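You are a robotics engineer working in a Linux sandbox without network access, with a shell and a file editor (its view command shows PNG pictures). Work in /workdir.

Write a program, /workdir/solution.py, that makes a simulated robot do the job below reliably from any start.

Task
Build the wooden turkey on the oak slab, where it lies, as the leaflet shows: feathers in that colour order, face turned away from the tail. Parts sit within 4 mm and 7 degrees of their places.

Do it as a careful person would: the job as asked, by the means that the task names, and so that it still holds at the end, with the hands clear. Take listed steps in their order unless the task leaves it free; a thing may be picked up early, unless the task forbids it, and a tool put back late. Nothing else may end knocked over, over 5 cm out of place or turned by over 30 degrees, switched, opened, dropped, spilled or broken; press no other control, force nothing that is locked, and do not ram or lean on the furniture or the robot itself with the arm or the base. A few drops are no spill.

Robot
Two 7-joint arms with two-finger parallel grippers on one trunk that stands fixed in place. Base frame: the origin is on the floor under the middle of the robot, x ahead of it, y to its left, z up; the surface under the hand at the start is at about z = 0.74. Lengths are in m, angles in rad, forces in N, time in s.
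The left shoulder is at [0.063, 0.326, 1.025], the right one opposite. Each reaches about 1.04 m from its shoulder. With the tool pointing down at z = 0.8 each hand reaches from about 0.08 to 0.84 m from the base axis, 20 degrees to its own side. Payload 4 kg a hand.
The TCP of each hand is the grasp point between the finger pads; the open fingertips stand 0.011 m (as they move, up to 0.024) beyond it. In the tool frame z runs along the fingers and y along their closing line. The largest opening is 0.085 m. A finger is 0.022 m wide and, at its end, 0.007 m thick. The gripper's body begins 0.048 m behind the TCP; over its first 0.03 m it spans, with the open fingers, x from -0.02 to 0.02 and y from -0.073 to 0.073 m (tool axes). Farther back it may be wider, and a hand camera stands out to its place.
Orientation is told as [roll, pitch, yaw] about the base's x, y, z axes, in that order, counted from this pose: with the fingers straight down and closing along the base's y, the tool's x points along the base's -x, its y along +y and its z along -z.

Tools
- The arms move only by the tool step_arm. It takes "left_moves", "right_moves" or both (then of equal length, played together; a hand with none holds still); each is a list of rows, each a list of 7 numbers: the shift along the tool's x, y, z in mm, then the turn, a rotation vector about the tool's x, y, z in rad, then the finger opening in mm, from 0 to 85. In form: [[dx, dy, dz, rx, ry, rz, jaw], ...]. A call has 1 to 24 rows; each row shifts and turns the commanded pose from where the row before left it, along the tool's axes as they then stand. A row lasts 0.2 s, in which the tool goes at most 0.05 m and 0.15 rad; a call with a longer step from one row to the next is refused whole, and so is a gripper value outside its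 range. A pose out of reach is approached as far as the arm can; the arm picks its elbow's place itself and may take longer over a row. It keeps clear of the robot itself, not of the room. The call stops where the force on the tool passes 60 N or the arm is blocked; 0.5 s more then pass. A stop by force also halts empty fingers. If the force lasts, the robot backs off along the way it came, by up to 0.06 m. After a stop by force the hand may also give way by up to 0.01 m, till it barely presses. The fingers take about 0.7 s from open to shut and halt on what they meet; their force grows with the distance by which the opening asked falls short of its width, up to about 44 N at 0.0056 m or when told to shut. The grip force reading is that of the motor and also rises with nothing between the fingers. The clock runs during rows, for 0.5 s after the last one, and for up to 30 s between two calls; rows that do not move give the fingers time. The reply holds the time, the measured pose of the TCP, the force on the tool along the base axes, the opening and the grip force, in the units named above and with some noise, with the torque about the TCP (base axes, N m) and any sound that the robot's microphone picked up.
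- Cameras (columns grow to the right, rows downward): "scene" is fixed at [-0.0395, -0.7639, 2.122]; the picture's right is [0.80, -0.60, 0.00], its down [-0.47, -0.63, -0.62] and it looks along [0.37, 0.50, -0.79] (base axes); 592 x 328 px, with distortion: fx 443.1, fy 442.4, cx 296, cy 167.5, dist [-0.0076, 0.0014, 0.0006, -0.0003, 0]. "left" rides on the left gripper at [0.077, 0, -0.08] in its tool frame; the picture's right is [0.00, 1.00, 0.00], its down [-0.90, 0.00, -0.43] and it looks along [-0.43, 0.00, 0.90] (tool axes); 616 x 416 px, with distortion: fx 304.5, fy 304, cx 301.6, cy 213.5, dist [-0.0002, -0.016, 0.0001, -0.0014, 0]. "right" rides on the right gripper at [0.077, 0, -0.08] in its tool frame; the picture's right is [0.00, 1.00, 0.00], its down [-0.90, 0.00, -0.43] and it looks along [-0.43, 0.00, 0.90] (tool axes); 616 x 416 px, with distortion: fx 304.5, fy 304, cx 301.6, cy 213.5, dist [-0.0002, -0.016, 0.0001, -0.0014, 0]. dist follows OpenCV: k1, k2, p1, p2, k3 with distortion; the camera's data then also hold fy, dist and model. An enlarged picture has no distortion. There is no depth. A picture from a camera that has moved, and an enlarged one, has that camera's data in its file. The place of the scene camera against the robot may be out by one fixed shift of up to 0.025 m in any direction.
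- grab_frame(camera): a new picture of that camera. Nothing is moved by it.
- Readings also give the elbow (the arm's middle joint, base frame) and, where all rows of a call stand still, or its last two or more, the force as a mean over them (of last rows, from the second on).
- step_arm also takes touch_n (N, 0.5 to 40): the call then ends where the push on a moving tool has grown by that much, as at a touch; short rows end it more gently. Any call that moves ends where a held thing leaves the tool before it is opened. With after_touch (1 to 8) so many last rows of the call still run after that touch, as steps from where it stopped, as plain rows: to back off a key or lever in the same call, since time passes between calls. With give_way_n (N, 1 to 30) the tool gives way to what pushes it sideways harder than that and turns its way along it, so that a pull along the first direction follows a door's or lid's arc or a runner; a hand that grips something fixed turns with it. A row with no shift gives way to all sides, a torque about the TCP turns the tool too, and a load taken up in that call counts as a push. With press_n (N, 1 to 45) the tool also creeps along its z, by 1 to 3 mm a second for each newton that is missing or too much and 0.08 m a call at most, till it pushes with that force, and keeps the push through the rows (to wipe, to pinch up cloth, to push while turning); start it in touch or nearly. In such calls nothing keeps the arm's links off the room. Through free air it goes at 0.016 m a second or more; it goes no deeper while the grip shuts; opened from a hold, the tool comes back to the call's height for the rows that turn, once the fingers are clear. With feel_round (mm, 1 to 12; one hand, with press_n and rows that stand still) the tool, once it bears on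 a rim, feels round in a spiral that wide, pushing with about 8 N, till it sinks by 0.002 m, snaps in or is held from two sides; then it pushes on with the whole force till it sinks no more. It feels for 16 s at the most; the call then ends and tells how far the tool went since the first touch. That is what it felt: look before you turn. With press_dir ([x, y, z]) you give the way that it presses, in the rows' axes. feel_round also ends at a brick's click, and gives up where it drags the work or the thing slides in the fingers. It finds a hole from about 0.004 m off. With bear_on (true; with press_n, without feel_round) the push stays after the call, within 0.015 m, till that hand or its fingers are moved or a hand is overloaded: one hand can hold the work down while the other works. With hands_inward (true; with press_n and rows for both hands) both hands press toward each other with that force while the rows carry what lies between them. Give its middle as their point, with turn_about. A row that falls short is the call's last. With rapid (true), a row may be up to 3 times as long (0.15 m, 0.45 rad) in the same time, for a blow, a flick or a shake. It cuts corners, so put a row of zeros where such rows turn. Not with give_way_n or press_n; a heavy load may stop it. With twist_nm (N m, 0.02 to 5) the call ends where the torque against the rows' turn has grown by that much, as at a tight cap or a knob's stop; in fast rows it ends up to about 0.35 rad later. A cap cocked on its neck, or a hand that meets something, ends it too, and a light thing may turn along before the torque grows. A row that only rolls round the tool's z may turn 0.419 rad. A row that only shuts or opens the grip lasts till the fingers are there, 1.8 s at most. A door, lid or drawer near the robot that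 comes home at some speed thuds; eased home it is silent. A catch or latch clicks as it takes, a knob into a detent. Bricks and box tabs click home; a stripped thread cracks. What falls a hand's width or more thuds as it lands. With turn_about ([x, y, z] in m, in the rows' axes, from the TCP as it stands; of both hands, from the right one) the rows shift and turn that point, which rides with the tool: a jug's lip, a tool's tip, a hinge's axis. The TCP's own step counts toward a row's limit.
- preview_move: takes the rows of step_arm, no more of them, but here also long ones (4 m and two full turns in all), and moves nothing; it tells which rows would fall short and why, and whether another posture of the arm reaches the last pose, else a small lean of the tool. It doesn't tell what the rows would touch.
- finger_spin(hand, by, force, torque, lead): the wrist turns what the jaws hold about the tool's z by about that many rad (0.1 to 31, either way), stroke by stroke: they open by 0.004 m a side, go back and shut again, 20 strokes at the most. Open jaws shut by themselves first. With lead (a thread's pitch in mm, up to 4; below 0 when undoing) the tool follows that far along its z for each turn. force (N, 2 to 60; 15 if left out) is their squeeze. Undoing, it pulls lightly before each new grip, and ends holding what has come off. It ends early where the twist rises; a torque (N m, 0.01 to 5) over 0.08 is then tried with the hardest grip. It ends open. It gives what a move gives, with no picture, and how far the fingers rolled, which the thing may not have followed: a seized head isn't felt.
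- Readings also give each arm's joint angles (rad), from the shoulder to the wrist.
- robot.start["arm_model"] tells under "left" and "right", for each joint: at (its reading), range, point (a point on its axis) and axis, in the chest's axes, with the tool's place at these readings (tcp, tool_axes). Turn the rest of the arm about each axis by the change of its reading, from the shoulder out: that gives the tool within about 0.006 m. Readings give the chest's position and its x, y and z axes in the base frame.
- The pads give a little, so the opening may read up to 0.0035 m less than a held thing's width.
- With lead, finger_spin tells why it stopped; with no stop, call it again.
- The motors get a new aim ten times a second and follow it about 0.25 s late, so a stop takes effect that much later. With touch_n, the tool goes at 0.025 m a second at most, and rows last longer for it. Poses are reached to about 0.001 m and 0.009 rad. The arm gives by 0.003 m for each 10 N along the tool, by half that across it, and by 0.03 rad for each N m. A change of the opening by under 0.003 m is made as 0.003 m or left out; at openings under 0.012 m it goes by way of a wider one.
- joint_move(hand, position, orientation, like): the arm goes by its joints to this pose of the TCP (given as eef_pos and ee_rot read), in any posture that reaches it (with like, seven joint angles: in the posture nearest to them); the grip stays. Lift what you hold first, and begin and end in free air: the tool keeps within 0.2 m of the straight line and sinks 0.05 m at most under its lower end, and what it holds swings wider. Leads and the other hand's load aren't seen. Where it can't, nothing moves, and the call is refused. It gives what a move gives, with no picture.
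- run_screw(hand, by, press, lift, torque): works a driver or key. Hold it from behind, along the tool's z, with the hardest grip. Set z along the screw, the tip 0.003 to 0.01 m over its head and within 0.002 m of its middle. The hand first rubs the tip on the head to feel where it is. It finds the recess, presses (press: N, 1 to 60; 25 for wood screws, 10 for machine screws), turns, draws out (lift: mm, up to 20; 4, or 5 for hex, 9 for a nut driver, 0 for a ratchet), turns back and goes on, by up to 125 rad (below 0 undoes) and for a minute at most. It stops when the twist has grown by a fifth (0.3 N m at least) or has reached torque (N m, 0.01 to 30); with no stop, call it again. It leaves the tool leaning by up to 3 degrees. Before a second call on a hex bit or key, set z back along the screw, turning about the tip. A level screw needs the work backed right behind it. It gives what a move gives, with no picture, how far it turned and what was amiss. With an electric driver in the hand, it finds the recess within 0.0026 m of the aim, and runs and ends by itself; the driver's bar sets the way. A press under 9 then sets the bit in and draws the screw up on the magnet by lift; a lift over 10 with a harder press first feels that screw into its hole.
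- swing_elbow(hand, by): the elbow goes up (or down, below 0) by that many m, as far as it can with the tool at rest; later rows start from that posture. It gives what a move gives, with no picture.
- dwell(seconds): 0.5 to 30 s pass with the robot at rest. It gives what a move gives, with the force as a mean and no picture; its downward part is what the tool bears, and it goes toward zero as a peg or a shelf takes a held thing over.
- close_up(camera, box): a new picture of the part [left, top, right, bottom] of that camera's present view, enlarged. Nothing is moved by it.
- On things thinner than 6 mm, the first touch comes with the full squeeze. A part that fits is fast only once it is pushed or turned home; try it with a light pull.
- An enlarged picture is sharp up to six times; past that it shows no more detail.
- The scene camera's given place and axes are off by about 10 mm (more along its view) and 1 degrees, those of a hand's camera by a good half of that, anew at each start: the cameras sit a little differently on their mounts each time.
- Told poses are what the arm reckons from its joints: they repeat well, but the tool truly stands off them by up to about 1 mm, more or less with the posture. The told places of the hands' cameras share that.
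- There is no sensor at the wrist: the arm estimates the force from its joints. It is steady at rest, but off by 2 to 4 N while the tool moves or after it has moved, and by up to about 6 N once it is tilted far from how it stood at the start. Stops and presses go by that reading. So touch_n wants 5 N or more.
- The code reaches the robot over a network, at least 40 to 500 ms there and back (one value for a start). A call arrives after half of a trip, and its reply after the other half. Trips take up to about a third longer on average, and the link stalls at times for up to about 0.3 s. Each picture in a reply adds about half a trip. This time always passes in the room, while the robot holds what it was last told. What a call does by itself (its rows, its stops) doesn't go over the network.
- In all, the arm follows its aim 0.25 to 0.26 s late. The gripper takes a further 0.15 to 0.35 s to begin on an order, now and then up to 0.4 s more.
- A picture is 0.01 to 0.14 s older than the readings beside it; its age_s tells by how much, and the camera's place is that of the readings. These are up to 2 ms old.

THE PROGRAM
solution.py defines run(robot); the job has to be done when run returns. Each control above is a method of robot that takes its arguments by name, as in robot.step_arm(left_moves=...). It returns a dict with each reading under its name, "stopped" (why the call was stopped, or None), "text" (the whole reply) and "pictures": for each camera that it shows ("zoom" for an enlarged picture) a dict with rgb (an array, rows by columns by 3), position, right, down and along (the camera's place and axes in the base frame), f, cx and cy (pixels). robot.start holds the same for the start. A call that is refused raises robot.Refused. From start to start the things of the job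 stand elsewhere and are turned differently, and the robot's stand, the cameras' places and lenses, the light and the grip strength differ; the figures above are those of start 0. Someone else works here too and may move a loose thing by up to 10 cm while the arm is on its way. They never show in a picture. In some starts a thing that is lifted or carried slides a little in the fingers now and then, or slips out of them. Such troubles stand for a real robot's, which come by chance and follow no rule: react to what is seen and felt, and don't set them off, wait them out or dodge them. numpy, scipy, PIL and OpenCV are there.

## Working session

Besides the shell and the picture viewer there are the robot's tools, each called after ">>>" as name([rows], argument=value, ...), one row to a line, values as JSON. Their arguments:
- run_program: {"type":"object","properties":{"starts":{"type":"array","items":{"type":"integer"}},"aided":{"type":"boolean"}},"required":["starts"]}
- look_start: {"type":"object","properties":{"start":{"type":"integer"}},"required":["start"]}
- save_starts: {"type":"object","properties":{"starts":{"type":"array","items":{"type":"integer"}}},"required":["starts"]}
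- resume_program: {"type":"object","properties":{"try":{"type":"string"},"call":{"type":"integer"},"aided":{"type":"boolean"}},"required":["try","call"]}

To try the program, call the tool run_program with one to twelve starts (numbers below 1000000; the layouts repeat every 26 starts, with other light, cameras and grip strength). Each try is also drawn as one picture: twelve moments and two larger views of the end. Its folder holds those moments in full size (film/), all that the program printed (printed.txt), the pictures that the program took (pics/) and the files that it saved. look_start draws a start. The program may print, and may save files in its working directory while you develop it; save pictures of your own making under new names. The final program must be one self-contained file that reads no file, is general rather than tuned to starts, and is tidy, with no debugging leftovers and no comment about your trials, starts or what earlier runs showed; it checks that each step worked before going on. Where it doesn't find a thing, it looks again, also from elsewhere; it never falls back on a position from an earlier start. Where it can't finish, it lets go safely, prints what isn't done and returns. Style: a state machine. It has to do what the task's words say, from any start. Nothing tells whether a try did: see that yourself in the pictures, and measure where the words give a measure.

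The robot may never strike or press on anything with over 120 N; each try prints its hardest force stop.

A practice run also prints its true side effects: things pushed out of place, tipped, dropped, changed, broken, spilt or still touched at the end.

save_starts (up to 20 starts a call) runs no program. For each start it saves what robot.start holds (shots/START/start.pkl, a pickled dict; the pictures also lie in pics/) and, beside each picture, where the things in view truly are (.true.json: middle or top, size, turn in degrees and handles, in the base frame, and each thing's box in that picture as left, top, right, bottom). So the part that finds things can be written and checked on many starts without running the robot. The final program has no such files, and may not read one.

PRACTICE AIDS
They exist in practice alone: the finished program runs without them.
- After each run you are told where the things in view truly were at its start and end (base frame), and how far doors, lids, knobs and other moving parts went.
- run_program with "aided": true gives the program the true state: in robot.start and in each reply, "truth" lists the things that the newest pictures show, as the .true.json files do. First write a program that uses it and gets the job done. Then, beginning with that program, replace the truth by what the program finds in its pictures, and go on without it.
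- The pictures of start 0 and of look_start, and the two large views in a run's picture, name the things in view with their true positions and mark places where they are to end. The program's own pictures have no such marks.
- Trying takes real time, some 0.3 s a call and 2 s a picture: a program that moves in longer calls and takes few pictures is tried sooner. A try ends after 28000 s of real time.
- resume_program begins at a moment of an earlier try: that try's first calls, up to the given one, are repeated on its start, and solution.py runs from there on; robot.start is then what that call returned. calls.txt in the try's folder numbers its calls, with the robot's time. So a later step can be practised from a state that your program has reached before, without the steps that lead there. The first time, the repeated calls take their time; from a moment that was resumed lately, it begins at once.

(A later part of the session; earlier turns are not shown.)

>>> run_program(starts=[46,47,49,50,51,57,71,54,58,69,74,70], aided=true)

```text
start 46: the program ran to its end; ended at 148 s after 54 calls; force stops 0; side effects: none; picture: runs/016_start46/film.png
truly, at the start (base frame, m): tail holder middle [0.75, -0.285, 0.807], turned -90.0 degrees; red feather middle [0.533, 0.265, 0.804], turned -90.0 degrees; orange feather middle [0.653, 0.145, 0.804], turned -90.0 degrees; yellow feather middle [0.533, 0.205, 0.804], turned -90.0 degrees; green feather middle [0.653, 0.265, 0.804], turned -90.0 degrees; yellow feather middle [0.653, 0.325, 0.804], turned -90.0 degrees; orange feather middle [0.533, 0.145, 0.804], turned -90.0 degrees; red feather middle [0.653, 0.205, 0.804], turned -90.0 degrees; turkey body middle [0.456, -0.167, 0.788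], turned -77.0 degrees; turkey wing middle [0.645, -0.26, 0.789], turned -90.0 degrees; turkey wing middle [0.645, -0.325, 0.789], turned -90.0 degrees; turkey head middle [0.57, -0.373, 0.759], turned -21.0 degrees; turkey hat middle [0.753, 0.082, 0.762], turned 141.0 degrees; wooden pumpkin middle [0.773, -0.061, 0.768], turned 31.0 degrees; oak slab middle [0.59, -0.025, 0.771], turned -90.0 degrees; turkey board middle [0.635, -0.025, 0.753], turned -90.0 degrees
truly, at the end (base frame, m): tail holder middle [0.75, -0.285, 0.807], turned -90.0 degrees; red feather middle [0.533, 0.265, 0.804], turned -90.0 degrees; orange feather middle [0.653, 0.145, 0.804], turned -90.0 degrees; yellow feather middle [0.533, 0.205, 0.804], turned -90.0 degrees; green feather middle [0.653, 0.265, 0.804], turned -90.0 degrees; yellow feather middle [0.653, 0.325, 0.804], turned -90.0 degrees; orange feather middle [0.533, 0.145, 0.804], turned -90.0 degrees; red feather middle [0.653, 0.205, 0.804], turned -90.0 degrees; turkey body middle [0.456, -0.167, 0.788], turned -77.0 degrees; turkey wing middle [0.645, -0.26, 0.789], turned -90.0 degrees; turkey wing middle [0.645, -0.325, 0.789], turned -90.0 degrees; turkey head middle [0.57, -0.373, 0.759], turned -21.0 degrees; turkey hat middle [0.753, 0.082, 0.762], turned 141.0 degrees; wooden pumpkin middle [0.773, -0.061, 0.768], turned 31.0 degrees
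locate: no place to look from
locate: no place to look from
locate: no place to look from
locate: no place to look from
locate: no place to look from
locate: no place to look from
locate: no place to look from
locate: no place to look from
locate: no place to look from
locate: no place to look from
seated 0 sim 148 calls 54 wall 129 cpu 17

start 47: the program ran to its end; ended at 122 s after 50 calls; force stops 0; side effects: none; picture: runs/016_start47/film.png
truly, at the start (base frame, m): tail holder middle [0.75, -0.235, 0.807], turned -90.0 degrees; red feather middle [0.533, 0.315, 0.804], turned -90.0 degrees; orange feather middle [0.653, 0.195, 0.804], turned -90.0 degrees; yellow feather middle [0.533, 0.255, 0.804], turned -90.0 degrees; green feather middle [0.653, 0.315, 0.804], turned -90.0 degrees; yellow feather middle [0.653, 0.375, 0.804], turned -90.0 degrees; orange feather middle [0.533, 0.195, 0.804], turned -90.0 degrees; red feather middle [0.653, 0.255, 0.804], turned -90.0 degrees; turkey body middle [0.673, -0.397, 0.788], turned 53.0 degrees; turkey wing middle [0.645, -0.21, 0.789], turned -90.0 degrees; turkey wing middle [0.645, -0.275, 0.789], turned -90.0 degrees; turkey head middle [0.438, -0.106, 0.75], turned -6.0 degrees; turkey hat middle [0.757, 0.119, 0.762], turned -18.0 degrees; wooden pumpkin middle [0.713, 0.007, 0.768], turned -79.0 degrees; oak slab middle [0.59, 0.025, 0.771], turned -90.0 degrees; turkey board middle [0.635, 0.025, 0.753], turned -90.0 degrees
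truly, at the end (base frame, m): tail holder middle [0.75, -0.235, 0.807], turned -90.0 degrees; red feather middle [0.533, 0.315, 0.804], turned -90.0 degrees; orange feather middle [0.653, 0.195, 0.804], turned -90.0 degrees; yellow feather middle [0.533, 0.255, 0.804], turned -90.0 degrees; green feather middle [0.653, 0.315, 0.804], turned -90.0 degrees; yellow feather middle [0.653, 0.375, 0.804], turned -90.0 degrees; orange feather middle [0.533, 0.195, 0.804], turned -90.0 degrees; red feather middle [0.653, 0.255, 0.804], turned -90.0 degrees; turkey body middle [0.673, -0.397, 0.788], turned 53.0 degrees; turkey wing middle [0.645, -0.21, 0.789], turned -90.0 degrees; turkey wing middle [0.645, -0.275, 0.789], turned -90.0 degrees; turkey head middle [0.438, -0.106, 0.75], turned -6.0 degrees; turkey hat middle [0.757, 0.119, 0.762], turned -18.0 degrees; wooden pumpkin middle [0.713, 0.007, 0.768], turned -79.0 degrees
locate: no place to look from
locate: no place to look from
locate: no place to look from
locate: no place to look from
locate: no place to look from
locate: no place to look from
locate: no place to look from
locate: no place to look from
locate: no place to look from
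locate: no place to look from
seated 0 sim 121 calls 50 wall 111 cpu 17

start 49: the program ran to its end; ended at 105 s after 51 calls; force stops 0; side effects: none; picture: runs/016_start49/film.png
truly, at the start (base frame, m): tail holder middle [0.75, -0.135, 0.807], turned -90.0 degrees; red feather middle [0.533, 0.415, 0.804], turned -90.0 degrees; orange feather middle [0.653, 0.295, 0.804], turned -90.0 degrees; yellow feather middle [0.533, 0.355, 0.804], turned -90.0 degrees; green feather middle [0.653, 0.415, 0.804], turned -90.0 degrees; yellow feather middle [0.653, 0.475, 0.804], turned -90.0 degrees; orange feather middle [0.533, 0.295, 0.804], turned -90.0 degrees; red feather middle [0.653, 0.355, 0.804], turned -90.0 degrees; turkey body middle [0.685, -0.133, 0.796], turned 87.0 degrees; turkey wing middle [0.645, -0.11, 0.789], turned -90.0 degrees; turkey wing middle [0.645, -0.175, 0.789], turned -90.0 degrees; turkey head middle [0.582, -0.022, 0.759], turned 37.0 degrees; turkey hat middle [0.771, 0.153, 0.762], turned 151.0 degrees; wooden pumpkin middle [0.714, 0.061, 0.768], turned 21.0 degrees; oak slab middle [0.59, 0.125, 0.771], turned -90.0 degrees; turkey board middle [0.635, 0.125, 0.753], turned -90.0 degrees
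truly, at the end (base frame, m): tail holder middle [0.75, -0.135, 0.807], turned -90.0 degrees; red feather middle [0.533, 0.415, 0.804], turned -90.0 degrees; orange feather middle [0.653, 0.295, 0.804], turned -90.0 degrees; yellow feather middle [0.533, 0.355, 0.804], turned -90.0 degrees; green feather middle [0.653, 0.415, 0.804], turned -90.0 degrees; yellow feather middle [0.653, 0.475, 0.804], turned -90.0 degrees; orange feather middle [0.533, 0.295, 0.804], turned -90.0 degrees; red feather middle [0.653, 0.355, 0.804], turned -90.0 degrees; turkey body middle [0.685, -0.133, 0.796], turned 87.0 degrees; turkey wing middle [0.645, -0.11, 0.789], turned -90.0 degrees; turkey wing middle [0.645, -0.175, 0.789], turned -90.0 degrees; turkey head middle [0.582, -0.022, 0.759], turned 37.0 degrees; turkey hat middle [0.771, 0.153, 0.762], turned 151.0 degrees; wooden pumpkin middle [0.714, 0.061, 0.768], turned 21.0 degrees; oak slab middle [0.59, 0.125, 0.771], turned -90.0 degrees
locate: no place to look from
locate: no place to look from
locate: no place to look from
locate: no place to look from
locate: no place to look from
locate: no place to look from
locate: no place to look from
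locate: no place to look from
locate: no place to look from
locate: no place to look from
seated 0 sim 105 calls 51 wall 101 cpu 16

start 50: the program ran to its end; ended at 131 s after 51 calls; force stops 0; side effects: none; picture: runs/016_start50/film.png
truly, at the start (base frame, m): tail holder middle [0.75, -0.185, 0.807], turned -90.0 degrees; red feather middle [0.533, 0.365, 0.804], turned -90.0 degrees; orange feather middle [0.653, 0.245, 0.804], turned -90.0 degrees; yellow feather middle [0.533, 0.305, 0.804], turned -90.0 degrees; green feather middle [0.653, 0.365, 0.804], turned -90.0 degrees; yellow feather middle [0.653, 0.425, 0.804], turned -90.0 degrees; orange feather middle [0.533, 0.245, 0.804], turned -90.0 degrees; red feather middle [0.653, 0.305, 0.804], turned -90.0 degrees; turkey body middle [0.577, -0.26, 0.796], turned -85.0 degrees; turkey wing middle [0.645, -0.16, 0.789], turned -90.0 degrees; turkey wing middle [0.645, -0.225, 0.789], turned -90.0 degrees; turkey head middle [0.685, -0.093, 0.758], turned 130.0 degrees; turkey hat middle [0.764, 0.159, 0.762], turned 155.0 degrees; wooden pumpkin middle [0.726, 0.071, 0.768], turned 121.0 degrees; oak slab middle [0.59, 0.075, 0.771], turned -90.0 degrees; turkey board middle [0.635, 0.075, 0.753], turned -90.0 degrees
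truly, at the end (base frame, m): tail holder middle [0.75, -0.185, 0.807], turned -90.0 degrees; red feather middle [0.533, 0.365, 0.804], turned -90.0 degrees; orange feather middle [0.653, 0.245, 0.804], turned -90.0 degrees; yellow feather middle [0.533, 0.305, 0.804], turned -90.0 degrees; green feather middle [0.653, 0.365, 0.804], turned -90.0 degrees; yellow feather middle [0.653, 0.425, 0.804], turned -90.0 degrees; orange feather middle [0.533, 0.245, 0.804], turned -90.0 degrees; red feather middle [0.653, 0.305, 0.804], turned -90.0 degrees; turkey body middle [0.577, -0.26, 0.796], turned -85.0 degrees; turkey wing middle [0.645, -0.16, 0.789], turned -90.0 degrees; turkey wing middle [0.645, -0.225, 0.789], turned -90.0 degrees; turkey head middle [0.685, -0.093, 0.758], turned 130.0 degrees; turkey hat middle [0.764, 0.159, 0.762], turned 155.0 degrees; wooden pumpkin middle [0.726, 0.071, 0.768], turned 121.0 degrees
locate: no place to look from
locate: no place to look from
locate: no place to look from
locate: no place to look from
locate: no place to look from
locate: no place to look from
locate: no place to look from
locate: no place to look from
locate: no place to look from
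locate: no place to look from
seated 0 sim 130 calls 51 wall 128 cpu 18

start 51: the program ran to its end; ended at 117 s after 50 calls; force stops 0; side effects: none; picture: runs/016_start51/film.png
truly, at the start (base frame, m): tail holder middle [0.75, -0.185, 0.807], turned -90.0 degrees; red feather middle [0.533, 0.365, 0.804], turned -90.0 degrees; orange feather middle [0.653, 0.245, 0.804], turned -90.0 degrees; yellow feather middle [0.533, 0.305, 0.804], turned -90.0 degrees; green feather middle [0.653, 0.365, 0.804], turned -90.0 degrees; yellow feather middle [0.653, 0.425, 0.804], turned -90.0 degrees; orange feather middle [0.533, 0.245, 0.804], turned -90.0 degrees; red feather middle [0.653, 0.305, 0.804], turned -90.0 degrees; turkey body middle [0.58, -0.263, 0.796], turned 79.0 degrees; turkey wing middle [0.645, -0.16, 0.789], turned -90.0 degrees; turkey wing middle [0.645, -0.225, 0.789], turned -90.0 degrees; turkey head middle [0.714, -0.081, 0.758], turned -93.0 degrees; turkey hat middle [0.716, 0.08, 0.762], turned -118.0 degrees; wooden pumpkin middle [0.771, 0.016, 0.768], turned -173.0 degrees; oak slab middle [0.59, 0.075, 0.771], turned -90.0 degrees; turkey board middle [0.635, 0.075, 0.753], turned -90.0 degrees
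truly, at the end (base frame, m): tail holder middle [0.75, -0.185, 0.807], turned -90.0 degrees; red feather middle [0.533, 0.365, 0.804], turned -90.0 degrees; orange feather middle [0.653, 0.245, 0.804], turned -90.0 degrees; yellow feather middle [0.533, 0.305, 0.804], turned -90.0 degrees; green feather middle [0.653, 0.365, 0.804], turned -90.0 degrees; yellow feather middle [0.653, 0.425, 0.804], turned -90.0 degrees; orange feather middle [0.533, 0.245, 0.804], turned -90.0 degrees; red feather middle [0.653, 0.305, 0.804], turned -90.0 degrees; turkey body middle [0.58, -0.263, 0.796], turned 79.0 degrees; turkey wing middle [0.645, -0.16, 0.789], turned -90.0 degrees; turkey wing middle [0.645, -0.225, 0.789], turned -90.0 degrees; turkey head middle [0.714, -0.081, 0.758], turned -93.0 degrees; turkey hat middle [0.716, 0.08, 0.762], turned -118.0 degrees; wooden pumpkin middle [0.771, 0.016, 0.768], turned -173.0 degrees
locate: no place to look from
locate: no place to look from
locate: no place to look from
locate: no place to look from
locate: no place to look from
locate: no place to look from
locate: no place to look from
locate: no place to look from
locate: no place to look from
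locate: no place to look from
seated 0 sim 117 calls 50 wall 113 cpu 17

start 57: the program ran to its end; ended at 104 s after 49 calls; force stops 0; side effects: none; picture: runs/016_start57/film.png
truly, at the start (base frame, m): tail holder middle [0.75, -0.235, 0.807], turned -90.0 degrees; red feather middle [0.533, 0.315, 0.804], turned -90.0 degrees; orange feather middle [0.653, 0.195, 0.804], turned -90.0 degrees; yellow feather middle [0.533, 0.255, 0.804], turned -90.0 degrees; green feather middle [0.653, 0.315, 0.804], turned -90.0 degrees; yellow feather middle [0.653, 0.375, 0.804], turned -90.0 degrees; orange feather middle [0.533, 0.195, 0.804], turned -90.0 degrees; red feather middle [0.653, 0.255, 0.804], turned -90.0 degrees; turkey body middle [0.363, -0.134, 0.788], turned -97.0 degrees; turkey wing middle [0.645, -0.21, 0.789], turned -90.0 degrees; turkey wing middle [0.645, -0.275, 0.789], turned -90.0 degrees; turkey head middle [0.689, -0.183, 0.762], turned 108.0 degrees; turkey hat middle [0.737, 0.131, 0.762], turned 81.0 degrees; wooden pumpkin middle [0.737, -0.024, 0.768], turned 29.0 degrees; oak slab middle [0.59, 0.025, 0.771], turned -90.0 degrees; turkey board middle [0.635, 0.025, 0.753], turned -90.0 degrees
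truly, at the end (base frame, m): tail holder middle [0.75, -0.235, 0.807], turned -90.0 degrees; red feather middle [0.533, 0.315, 0.804], turned -90.0 degrees; orange feather middle [0.653, 0.195, 0.804], turned -90.0 degrees; yellow feather middle [0.533, 0.255, 0.804], turned -90.0 degrees; green feather middle [0.653, 0.315, 0.804], turned -90.0 degrees; yellow feather middle [0.653, 0.375, 0.804], turned -90.0 degrees; orange feather middle [0.533, 0.195, 0.804], turned -90.0 degrees; red feather middle [0.653, 0.255, 0.804], turned -90.0 degrees; turkey body middle [0.363, -0.134, 0.788], turned -97.0 degrees; turkey wing middle [0.645, -0.21, 0.789], turned -90.0 degrees; turkey wing middle [0.645, -0.275, 0.789], turned -90.0 degrees; turkey head middle [0.689, -0.183, 0.762], turned 108.0 degrees; turkey hat middle [0.737, 0.131, 0.762], turned 81.0 degrees; wooden pumpkin middle [0.737, -0.024, 0.768], turned 29.0 degrees
locate: no place to look from
locate: no place to look from
locate: no place to look from
locate: no place to look from
locate: no place to look from
locate: no place to look from
locate: no place to look from
locate: no place to look from
locate: no place to look from
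locate: no place to look from
seated 0 sim 104 calls 49 wall 110 cpu 16

start 71: the program ran to its end; ended at 126 s after 50 calls; force stops 0; side effects: none; picture: runs/016_start71/film.png
truly, at the start (base frame, m): tail holder middle [0.75, -0.235, 0.807], turned -90.0 degrees; red feather middle [0.533, 0.315, 0.804], turned -90.0 degrees; orange feather middle [0.653, 0.195, 0.804], turned -90.0 degrees; yellow feather middle [0.533, 0.255, 0.804], turned -90.0 degrees; green feather middle [0.653, 0.315, 0.804], turned -90.0 degrees; yellow feather middle [0.653, 0.375, 0.804], turned -90.0 degrees; orange feather middle [0.533, 0.195, 0.804], turned -90.0 degrees; red feather middle [0.653, 0.255, 0.804], turned -90.0 degrees; turkey body middle [0.606, -0.143, 0.796], turned 168.0 degrees; turkey wing middle [0.645, -0.21, 0.789], turned -90.0 degrees; turkey wing middle [0.645, -0.275, 0.789], turned -90.0 degrees; turkey head middle [0.677, -0.362, 0.757], turned -167.0 degrees; turkey hat middle [0.728, 0.099, 0.762], turned -166.0 degrees; wooden pumpkin middle [0.769, -0.028, 0.768], turned 62.0 degrees; oak slab middle [0.59, 0.025, 0.771], turned -90.0 degrees; turkey board middle [0.635, 0.025, 0.753], turned -90.0 degrees
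truly, at the end (base frame, m): tail holder middle [0.75, -0.235, 0.807], turned -90.0 degrees; red feather middle [0.533, 0.315, 0.804], turned -90.0 degrees; orange feather middle [0.653, 0.195, 0.804], turned -90.0 degrees; yellow feather middle [0.533, 0.255, 0.804], turned -90.0 degrees; green feather middle [0.653, 0.315, 0.804], turned -90.0 degrees; yellow feather middle [0.653, 0.375, 0.804], turned -90.0 degrees; orange feather middle [0.533, 0.195, 0.804], turned -90.0 degrees; red feather middle [0.653, 0.255, 0.804], turned -90.0 degrees; turkey body middle [0.606, -0.143, 0.796], turned 168.0 degrees; turkey wing middle [0.645, -0.21, 0.789], turned -90.0 degrees; turkey wing middle [0.645, -0.275, 0.789], turned -90.0 degrees; turkey head middle [0.677, -0.362, 0.757], turned -167.0 degrees; turkey hat middle [0.728, 0.099, 0.762], turned -166.0 degrees; wooden pumpkin middle [0.769, -0.028, 0.768], turned 62.0 degrees
locate: no place to look from
locate: no place to look from
locate: no place to look from
locate: no place to look from
locate: no place to look from
locate: no place to look from
locate: no place to look from
locate: no place to look from
locate: no place to look from
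locate: no place to look from
seated 0 sim 126 calls 50 wall 107 cpu 15

start 54: the program ran to its end; ended at 110 s after 50 calls; force stops 0; side effects: none; picture: runs/016_start54/film.png
truly, at the start (base frame, m): tail holder middle [0.8, -0.135, 0.807], turned -90.0 degrees; red feather middle [0.583, 0.415, 0.804], turned -90.0 degrees; orange feather middle [0.703, 0.295, 0.804], turned -90.0 degrees; yellow feather middle [0.583, 0.355, 0.804], turned -90.0 degrees; green feather middle [0.703, 0.415, 0.804], turned -90.0 degrees; yellow feather middle [0.703, 0.475, 0.804], turned -90.0 degrees; orange feather middle [0.583, 0.295, 0.804], turned -90.0 degrees; red feather middle [0.703, 0.355, 0.804], turned -90.0 degrees; turkey body middle [0.655, -0.095, 0.796], turned 85.0 degrees; turkey wing middle [0.695, -0.11, 0.789], turned -90.0 degrees; turkey wing middle [0.695, -0.175, 0.789], turned -90.0 degrees; turkey head middle [0.73, -0.096, 0.759], turned 6.0 degrees; turkey hat middle [0.778, 0.212, 0.762], turned -112.0 degrees; wooden pumpkin middle [0.801, 0.108, 0.768], turned 57.0 degrees; oak slab middle [0.64, 0.125, 0.771], turned -90.0 degrees; turkey board middle [0.685, 0.125, 0.753], turned -90.0 degrees
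truly, at the end (base frame, m): tail holder middle [0.8, -0.135, 0.807], turned -90.0 degrees; red feather middle [0.583, 0.415, 0.804], turned -90.0 degrees; orange feather middle [0.703, 0.295, 0.804], turned -90.0 degrees; yellow feather middle [0.583, 0.355, 0.804], turned -90.0 degrees; green feather middle [0.703, 0.415, 0.804], turned -90.0 degrees; yellow feather middle [0.703, 0.475, 0.804], turned -90.0 degrees; orange feather middle [0.583, 0.295, 0.804], turned -90.0 degrees; red feather middle [0.703, 0.355, 0.804], turned -90.0 degrees; turkey body middle [0.655, -0.095, 0.796], turned 85.0 degrees; turkey wing middle [0.695, -0.11, 0.789], turned -90.0 degrees; turkey wing middle [0.695, -0.175, 0.789], turned -90.0 degrees; turkey head middle [0.73, -0.096, 0.759], turned 6.0 degrees; turkey hat middle [0.778, 0.212, 0.762], turned -112.0 degrees; wooden pumpkin middle [0.801, 0.108, 0.768], turned 57.0 degrees
locate: no place to look from
locate: no place to look from
locate: no place to look from
locate: no place to look from
locate: no place to look from
locate: no place to look from
locate: no place to look from
locate: no place to look from
locate: no place to look from
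locate: no place to look from
seated 0 sim 110 calls 50 wall 119 cpu 21

start 58: the program ran to its end; ended at 108 s after 50 calls; force stops 0; side effects: none; picture: runs/016_start58/film.png
truly, at the start (base frame, m): tail holder middle [0.8, -0.135, 0.807], turned -90.0 degrees; red feather middle [0.583, 0.415, 0.804], turned -90.0 degrees; orange feather middle [0.703, 0.295, 0.804], turned -90.0 degrees; yellow feather middle [0.583, 0.355, 0.804], turned -90.0 degrees; green feather middle [0.703, 0.415, 0.804], turned -90.0 degrees; yellow feather middle [0.703, 0.475, 0.804], turned -90.0 degrees; orange feather middle [0.583, 0.295, 0.804], turned -90.0 degrees; red feather middle [0.703, 0.355, 0.804], turned -90.0 degrees; turkey body middle [0.452, -0.042, 0.758], turned 106.0 degrees; turkey wing middle [0.695, -0.11, 0.789], turned -90.0 degrees; turkey wing middle [0.695, -0.175, 0.789], turned -90.0 degrees; turkey head middle [0.649, -0.162, 0.758], turned 163.0 degrees; turkey hat middle [0.763, 0.151, 0.762], turned -169.0 degrees; wooden pumpkin middle [0.769, 0.043, 0.768], turned -13.0 degrees; oak slab middle [0.64, 0.125, 0.771], turned -90.0 degrees; turkey board middle [0.685, 0.125, 0.753], turned -90.0 degrees
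truly, at the end (base frame, m): tail holder middle [0.8, -0.135, 0.807], turned -90.0 degrees; red feather middle [0.583, 0.415, 0.804], turned -90.0 degrees; orange feather middle [0.703, 0.295, 0.804], turned -90.0 degrees; yellow feather middle [0.583, 0.355, 0.804], turned -90.0 degrees; green feather middle [0.703, 0.415, 0.804], turned -90.0 degrees; yellow feather middle [0.703, 0.475, 0.804], turned -90.0 degrees; orange feather middle [0.583, 0.295, 0.804], turned -90.0 degrees; red feather middle [0.703, 0.355, 0.804], turned -90.0 degrees; turkey body middle [0.452, -0.042, 0.758], turned 106.0 degrees; turkey wing middle [0.695, -0.11, 0.789], turned -90.0 degrees; turkey wing middle [0.695, -0.175, 0.789], turned -90.0 degrees; turkey head middle [0.649, -0.162, 0.758], turned 163.0 degrees; turkey hat middle [0.763, 0.151, 0.762], turned -169.0 degrees; wooden pumpkin middle [0.769, 0.043, 0.768], turned -13.0 degrees
locate: no place to look from
locate: no place to look from
locate: no place to look from
locate: no place to look from
locate: no place to look from
locate: no place to look from
locate: no place to look from
locate: no place to look from
locate: no place to look from
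locate: no place to look from
seated 0 sim 108 calls 50 wall 111 cpu 16

start 69: the program ran to its end; ended at 104 s after 49 calls; force stops 0; side effects: none; picture: runs/016_start69/film.png
truly, at the start (base frame, m): tail holder middle [0.75, -0.235, 0.807], turned -90.0 degrees; red feather middle [0.533, 0.315, 0.804], turned -90.0 degrees; orange feather middle [0.653, 0.195, 0.804], turned -90.0 degrees; yellow feather middle [0.533, 0.255, 0.804], turned -90.0 degrees; green feather middle [0.653, 0.315, 0.804], turned -90.0 degrees; yellow feather middle [0.653, 0.375, 0.804], turned -90.0 degrees; orange feather middle [0.533, 0.195, 0.804], turned -90.0 degrees; red feather middle [0.653, 0.255, 0.804], turned -90.0 degrees; turkey body middle [0.61, -0.162, 0.785], turned -118.0 degrees; turkey wing middle [0.648, -0.213, 0.789], turned -91.0 degrees; turkey wing middle [0.645, -0.275, 0.789], turned -90.0 degrees; turkey head middle [0.855, -0.293, 0.75], turned -33.0 degrees; turkey hat middle [0.767, 0.079, 0.762], turned -165.0 degrees; wooden pumpkin middle [0.74, -0.035, 0.768], turned -90.0 degrees; oak slab middle [0.59, 0.025, 0.771], turned -90.0 degrees; turkey board middle [0.635, 0.025, 0.753], turned -90.0 degrees
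truly, at the end (base frame, m): tail holder middle [0.75, -0.235, 0.807], turned -90.0 degrees; red feather middle [0.533, 0.315, 0.804], turned -90.0 degrees; orange feather middle [0.653, 0.195, 0.804], turned -90.0 degrees; yellow feather middle [0.533, 0.255, 0.804], turned -90.0 degrees; green feather middle [0.653, 0.315, 0.804], turned -90.0 degrees; yellow feather middle [0.653, 0.375, 0.804], turned -90.0 degrees; orange feather middle [0.533, 0.195, 0.804], turned -90.0 degrees; red feather middle [0.653, 0.255, 0.804], turned -90.0 degrees; turkey body middle [0.61, -0.162, 0.785], turned -118.0 degrees; turkey wing middle [0.648, -0.213, 0.789], turned -91.0 degrees; turkey wing middle [0.645, -0.275, 0.789], turned -90.0 degrees; turkey head middle [0.855, -0.293, 0.75], turned -33.0 degrees; turkey hat middle [0.767, 0.079, 0.762], turned -165.0 degrees; wooden pumpkin middle [0.74, -0.035, 0.768], turned -90.0 degrees
locate: no place to look from
locate: no place to look from
locate: no place to look from
locate: no place to look from
locate: no place to look from
locate: no place to look from
locate: no place to look from
locate: no place to look from
locate: no place to look from
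locate: no place to look from
seated 0 sim 104 calls 49 wall 107 cpu 16

start 74: the program ran to its end; ended at 115 s after 51 calls; force stops 0; side effects: none; picture: runs/016_start74/film.png
truly, at the start (base frame, m): tail holder middle [0.75, -0.235, 0.807], turned -90.0 degrees; red feather middle [0.533, 0.315, 0.804], turned -90.0 degrees; orange feather middle [0.653, 0.195, 0.804], turned -90.0 degrees; yellow feather middle [0.533, 0.255, 0.804], turned -90.0 degrees; green feather middle [0.653, 0.315, 0.804], turned -90.0 degrees; yellow feather middle [0.653, 0.375, 0.804], turned -90.0 degrees; orange feather middle [0.533, 0.195, 0.804], turned -90.0 degrees; red feather middle [0.653, 0.255, 0.804], turned -90.0 degrees; turkey body middle [0.494, -0.461, 0.758], turned 158.0 degrees; turkey wing middle [0.645, -0.21, 0.789], turned -90.0 degrees; turkey wing middle [0.645, -0.275, 0.789], turned -90.0 degrees; turkey head middle [0.596, -0.191, 0.759], turned 29.0 degrees; turkey hat middle [0.772, 0.036, 0.762], turned -17.0 degrees; wooden pumpkin middle [0.718, -0.029, 0.768], turned 85.0 degrees; oak slab middle [0.59, 0.025, 0.771], turned -90.0 degrees; turkey board middle [0.635, 0.025, 0.753], turned -90.0 degrees
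truly, at the end (base frame, m): tail holder middle [0.75, -0.235, 0.807], turned -90.0 degrees; red feather middle [0.533, 0.315, 0.804], turned -90.0 degrees; orange feather middle [0.653, 0.195, 0.804], turned -90.0 degrees; yellow feather middle [0.533, 0.255, 0.804], turned -90.0 degrees; green feather middle [0.653, 0.315, 0.804], turned -90.0 degrees; yellow feather middle [0.653, 0.375, 0.804], turned -90.0 degrees; orange feather middle [0.533, 0.195, 0.804], turned -90.0 degrees; red feather middle [0.653, 0.255, 0.804], turned -90.0 degrees; turkey body middle [0.494, -0.461, 0.758], turned 158.0 degrees; turkey wing middle [0.645, -0.21, 0.789], turned -90.0 degrees; turkey wing middle [0.645, -0.275, 0.789], turned -90.0 degrees; turkey head middle [0.596, -0.191, 0.759], turned 29.0 degrees; turkey hat middle [0.772, 0.036, 0.762], turned -17.0 degrees; wooden pumpkin middle [0.718, -0.029, 0.768], turned 85.0 degrees
locate: no place to look from
locate: no place to look from
locate: no place to look from
locate: no place to look from
locate: no place to look from
locate: no place to look from
locate: no place to look from
locate: no place to look from
locate: no place to look from
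locate: no place to look from
seated 0 sim 114 calls 51 wall 110 cpu 18

start 70: the program ran to its end; ended at 112 s after 51 calls; force stops 0; side effects: none; picture: runs/016_start70/film.png
truly, at the start (base frame, m): tail holder middle [0.75, -0.185, 0.807], turned -90.0 degrees; red feather middle [0.533, 0.365, 0.804], turned -90.0 degrees; orange feather middle [0.653, 0.245, 0.804], turned -90.0 degrees; yellow feather middle [0.533, 0.305, 0.804], turned -90.0 degrees; green feather middle [0.653, 0.365, 0.804], turned -90.0 degrees; yellow feather middle [0.653, 0.425, 0.804], turned -90.0 degrees; orange feather middle [0.533, 0.245, 0.804], turned -90.0 degrees; red feather middle [0.653, 0.305, 0.804], turned -90.0 degrees; turkey body middle [0.708, -0.348, 0.788], turned -75.0 degrees; turkey wing middle [0.645, -0.16, 0.789], turned -90.0 degrees; turkey wing middle [0.645, -0.225, 0.789], turned -90.0 degrees; turkey head middle [0.735, -0.056, 0.758], turned -170.0 degrees; turkey hat middle [0.771, 0.12, 0.762], turned -104.0 degrees; wooden pumpkin middle [0.708, 0.021, 0.768], turned 2.0 degrees; oak slab middle [0.59, 0.075, 0.771], turned -90.0 degrees; turkey board middle [0.635, 0.075, 0.753], turned -90.0 degrees
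truly, at the end (base frame, m): tail holder middle [0.75, -0.185, 0.807], turned -90.0 degrees; red feather middle [0.533, 0.365, 0.804], turned -90.0 degrees; orange feather middle [0.653, 0.245, 0.804], turned -90.0 degrees; yellow feather middle [0.533, 0.305, 0.804], turned -90.0 degrees; green feather middle [0.653, 0.365, 0.804], turned -90.0 degrees; yellow feather middle [0.653, 0.425, 0.804], turned -90.0 degrees; orange feather middle [0.533, 0.245, 0.804], turned -90.0 degrees; red feather middle [0.653, 0.305, 0.804], turned -90.0 degrees; turkey body middle [0.708, -0.348, 0.788], turned -75.0 degrees; turkey wing middle [0.645, -0.16, 0.789], turned -90.0 degrees; turkey wing middle [0.645, -0.225, 0.789], turned -90.0 degrees; turkey head middle [0.735, -0.056, 0.758], turned -170.0 degrees; turkey hat middle [0.771, 0.12, 0.762], turned -104.0 degrees; wooden pumpkin middle [0.708, 0.021, 0.768], turned 2.0 degrees
locate: no place to look from
locate: no place to look from
locate: no place to look from
locate: no place to look from
locate: no place to look from
locate: no place to look from
locate: no place to look from
locate: no place to look from
locate: no place to look from
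locate: no place to look from
seated 0 sim 112 calls 51 wall 113 cpu 17
```

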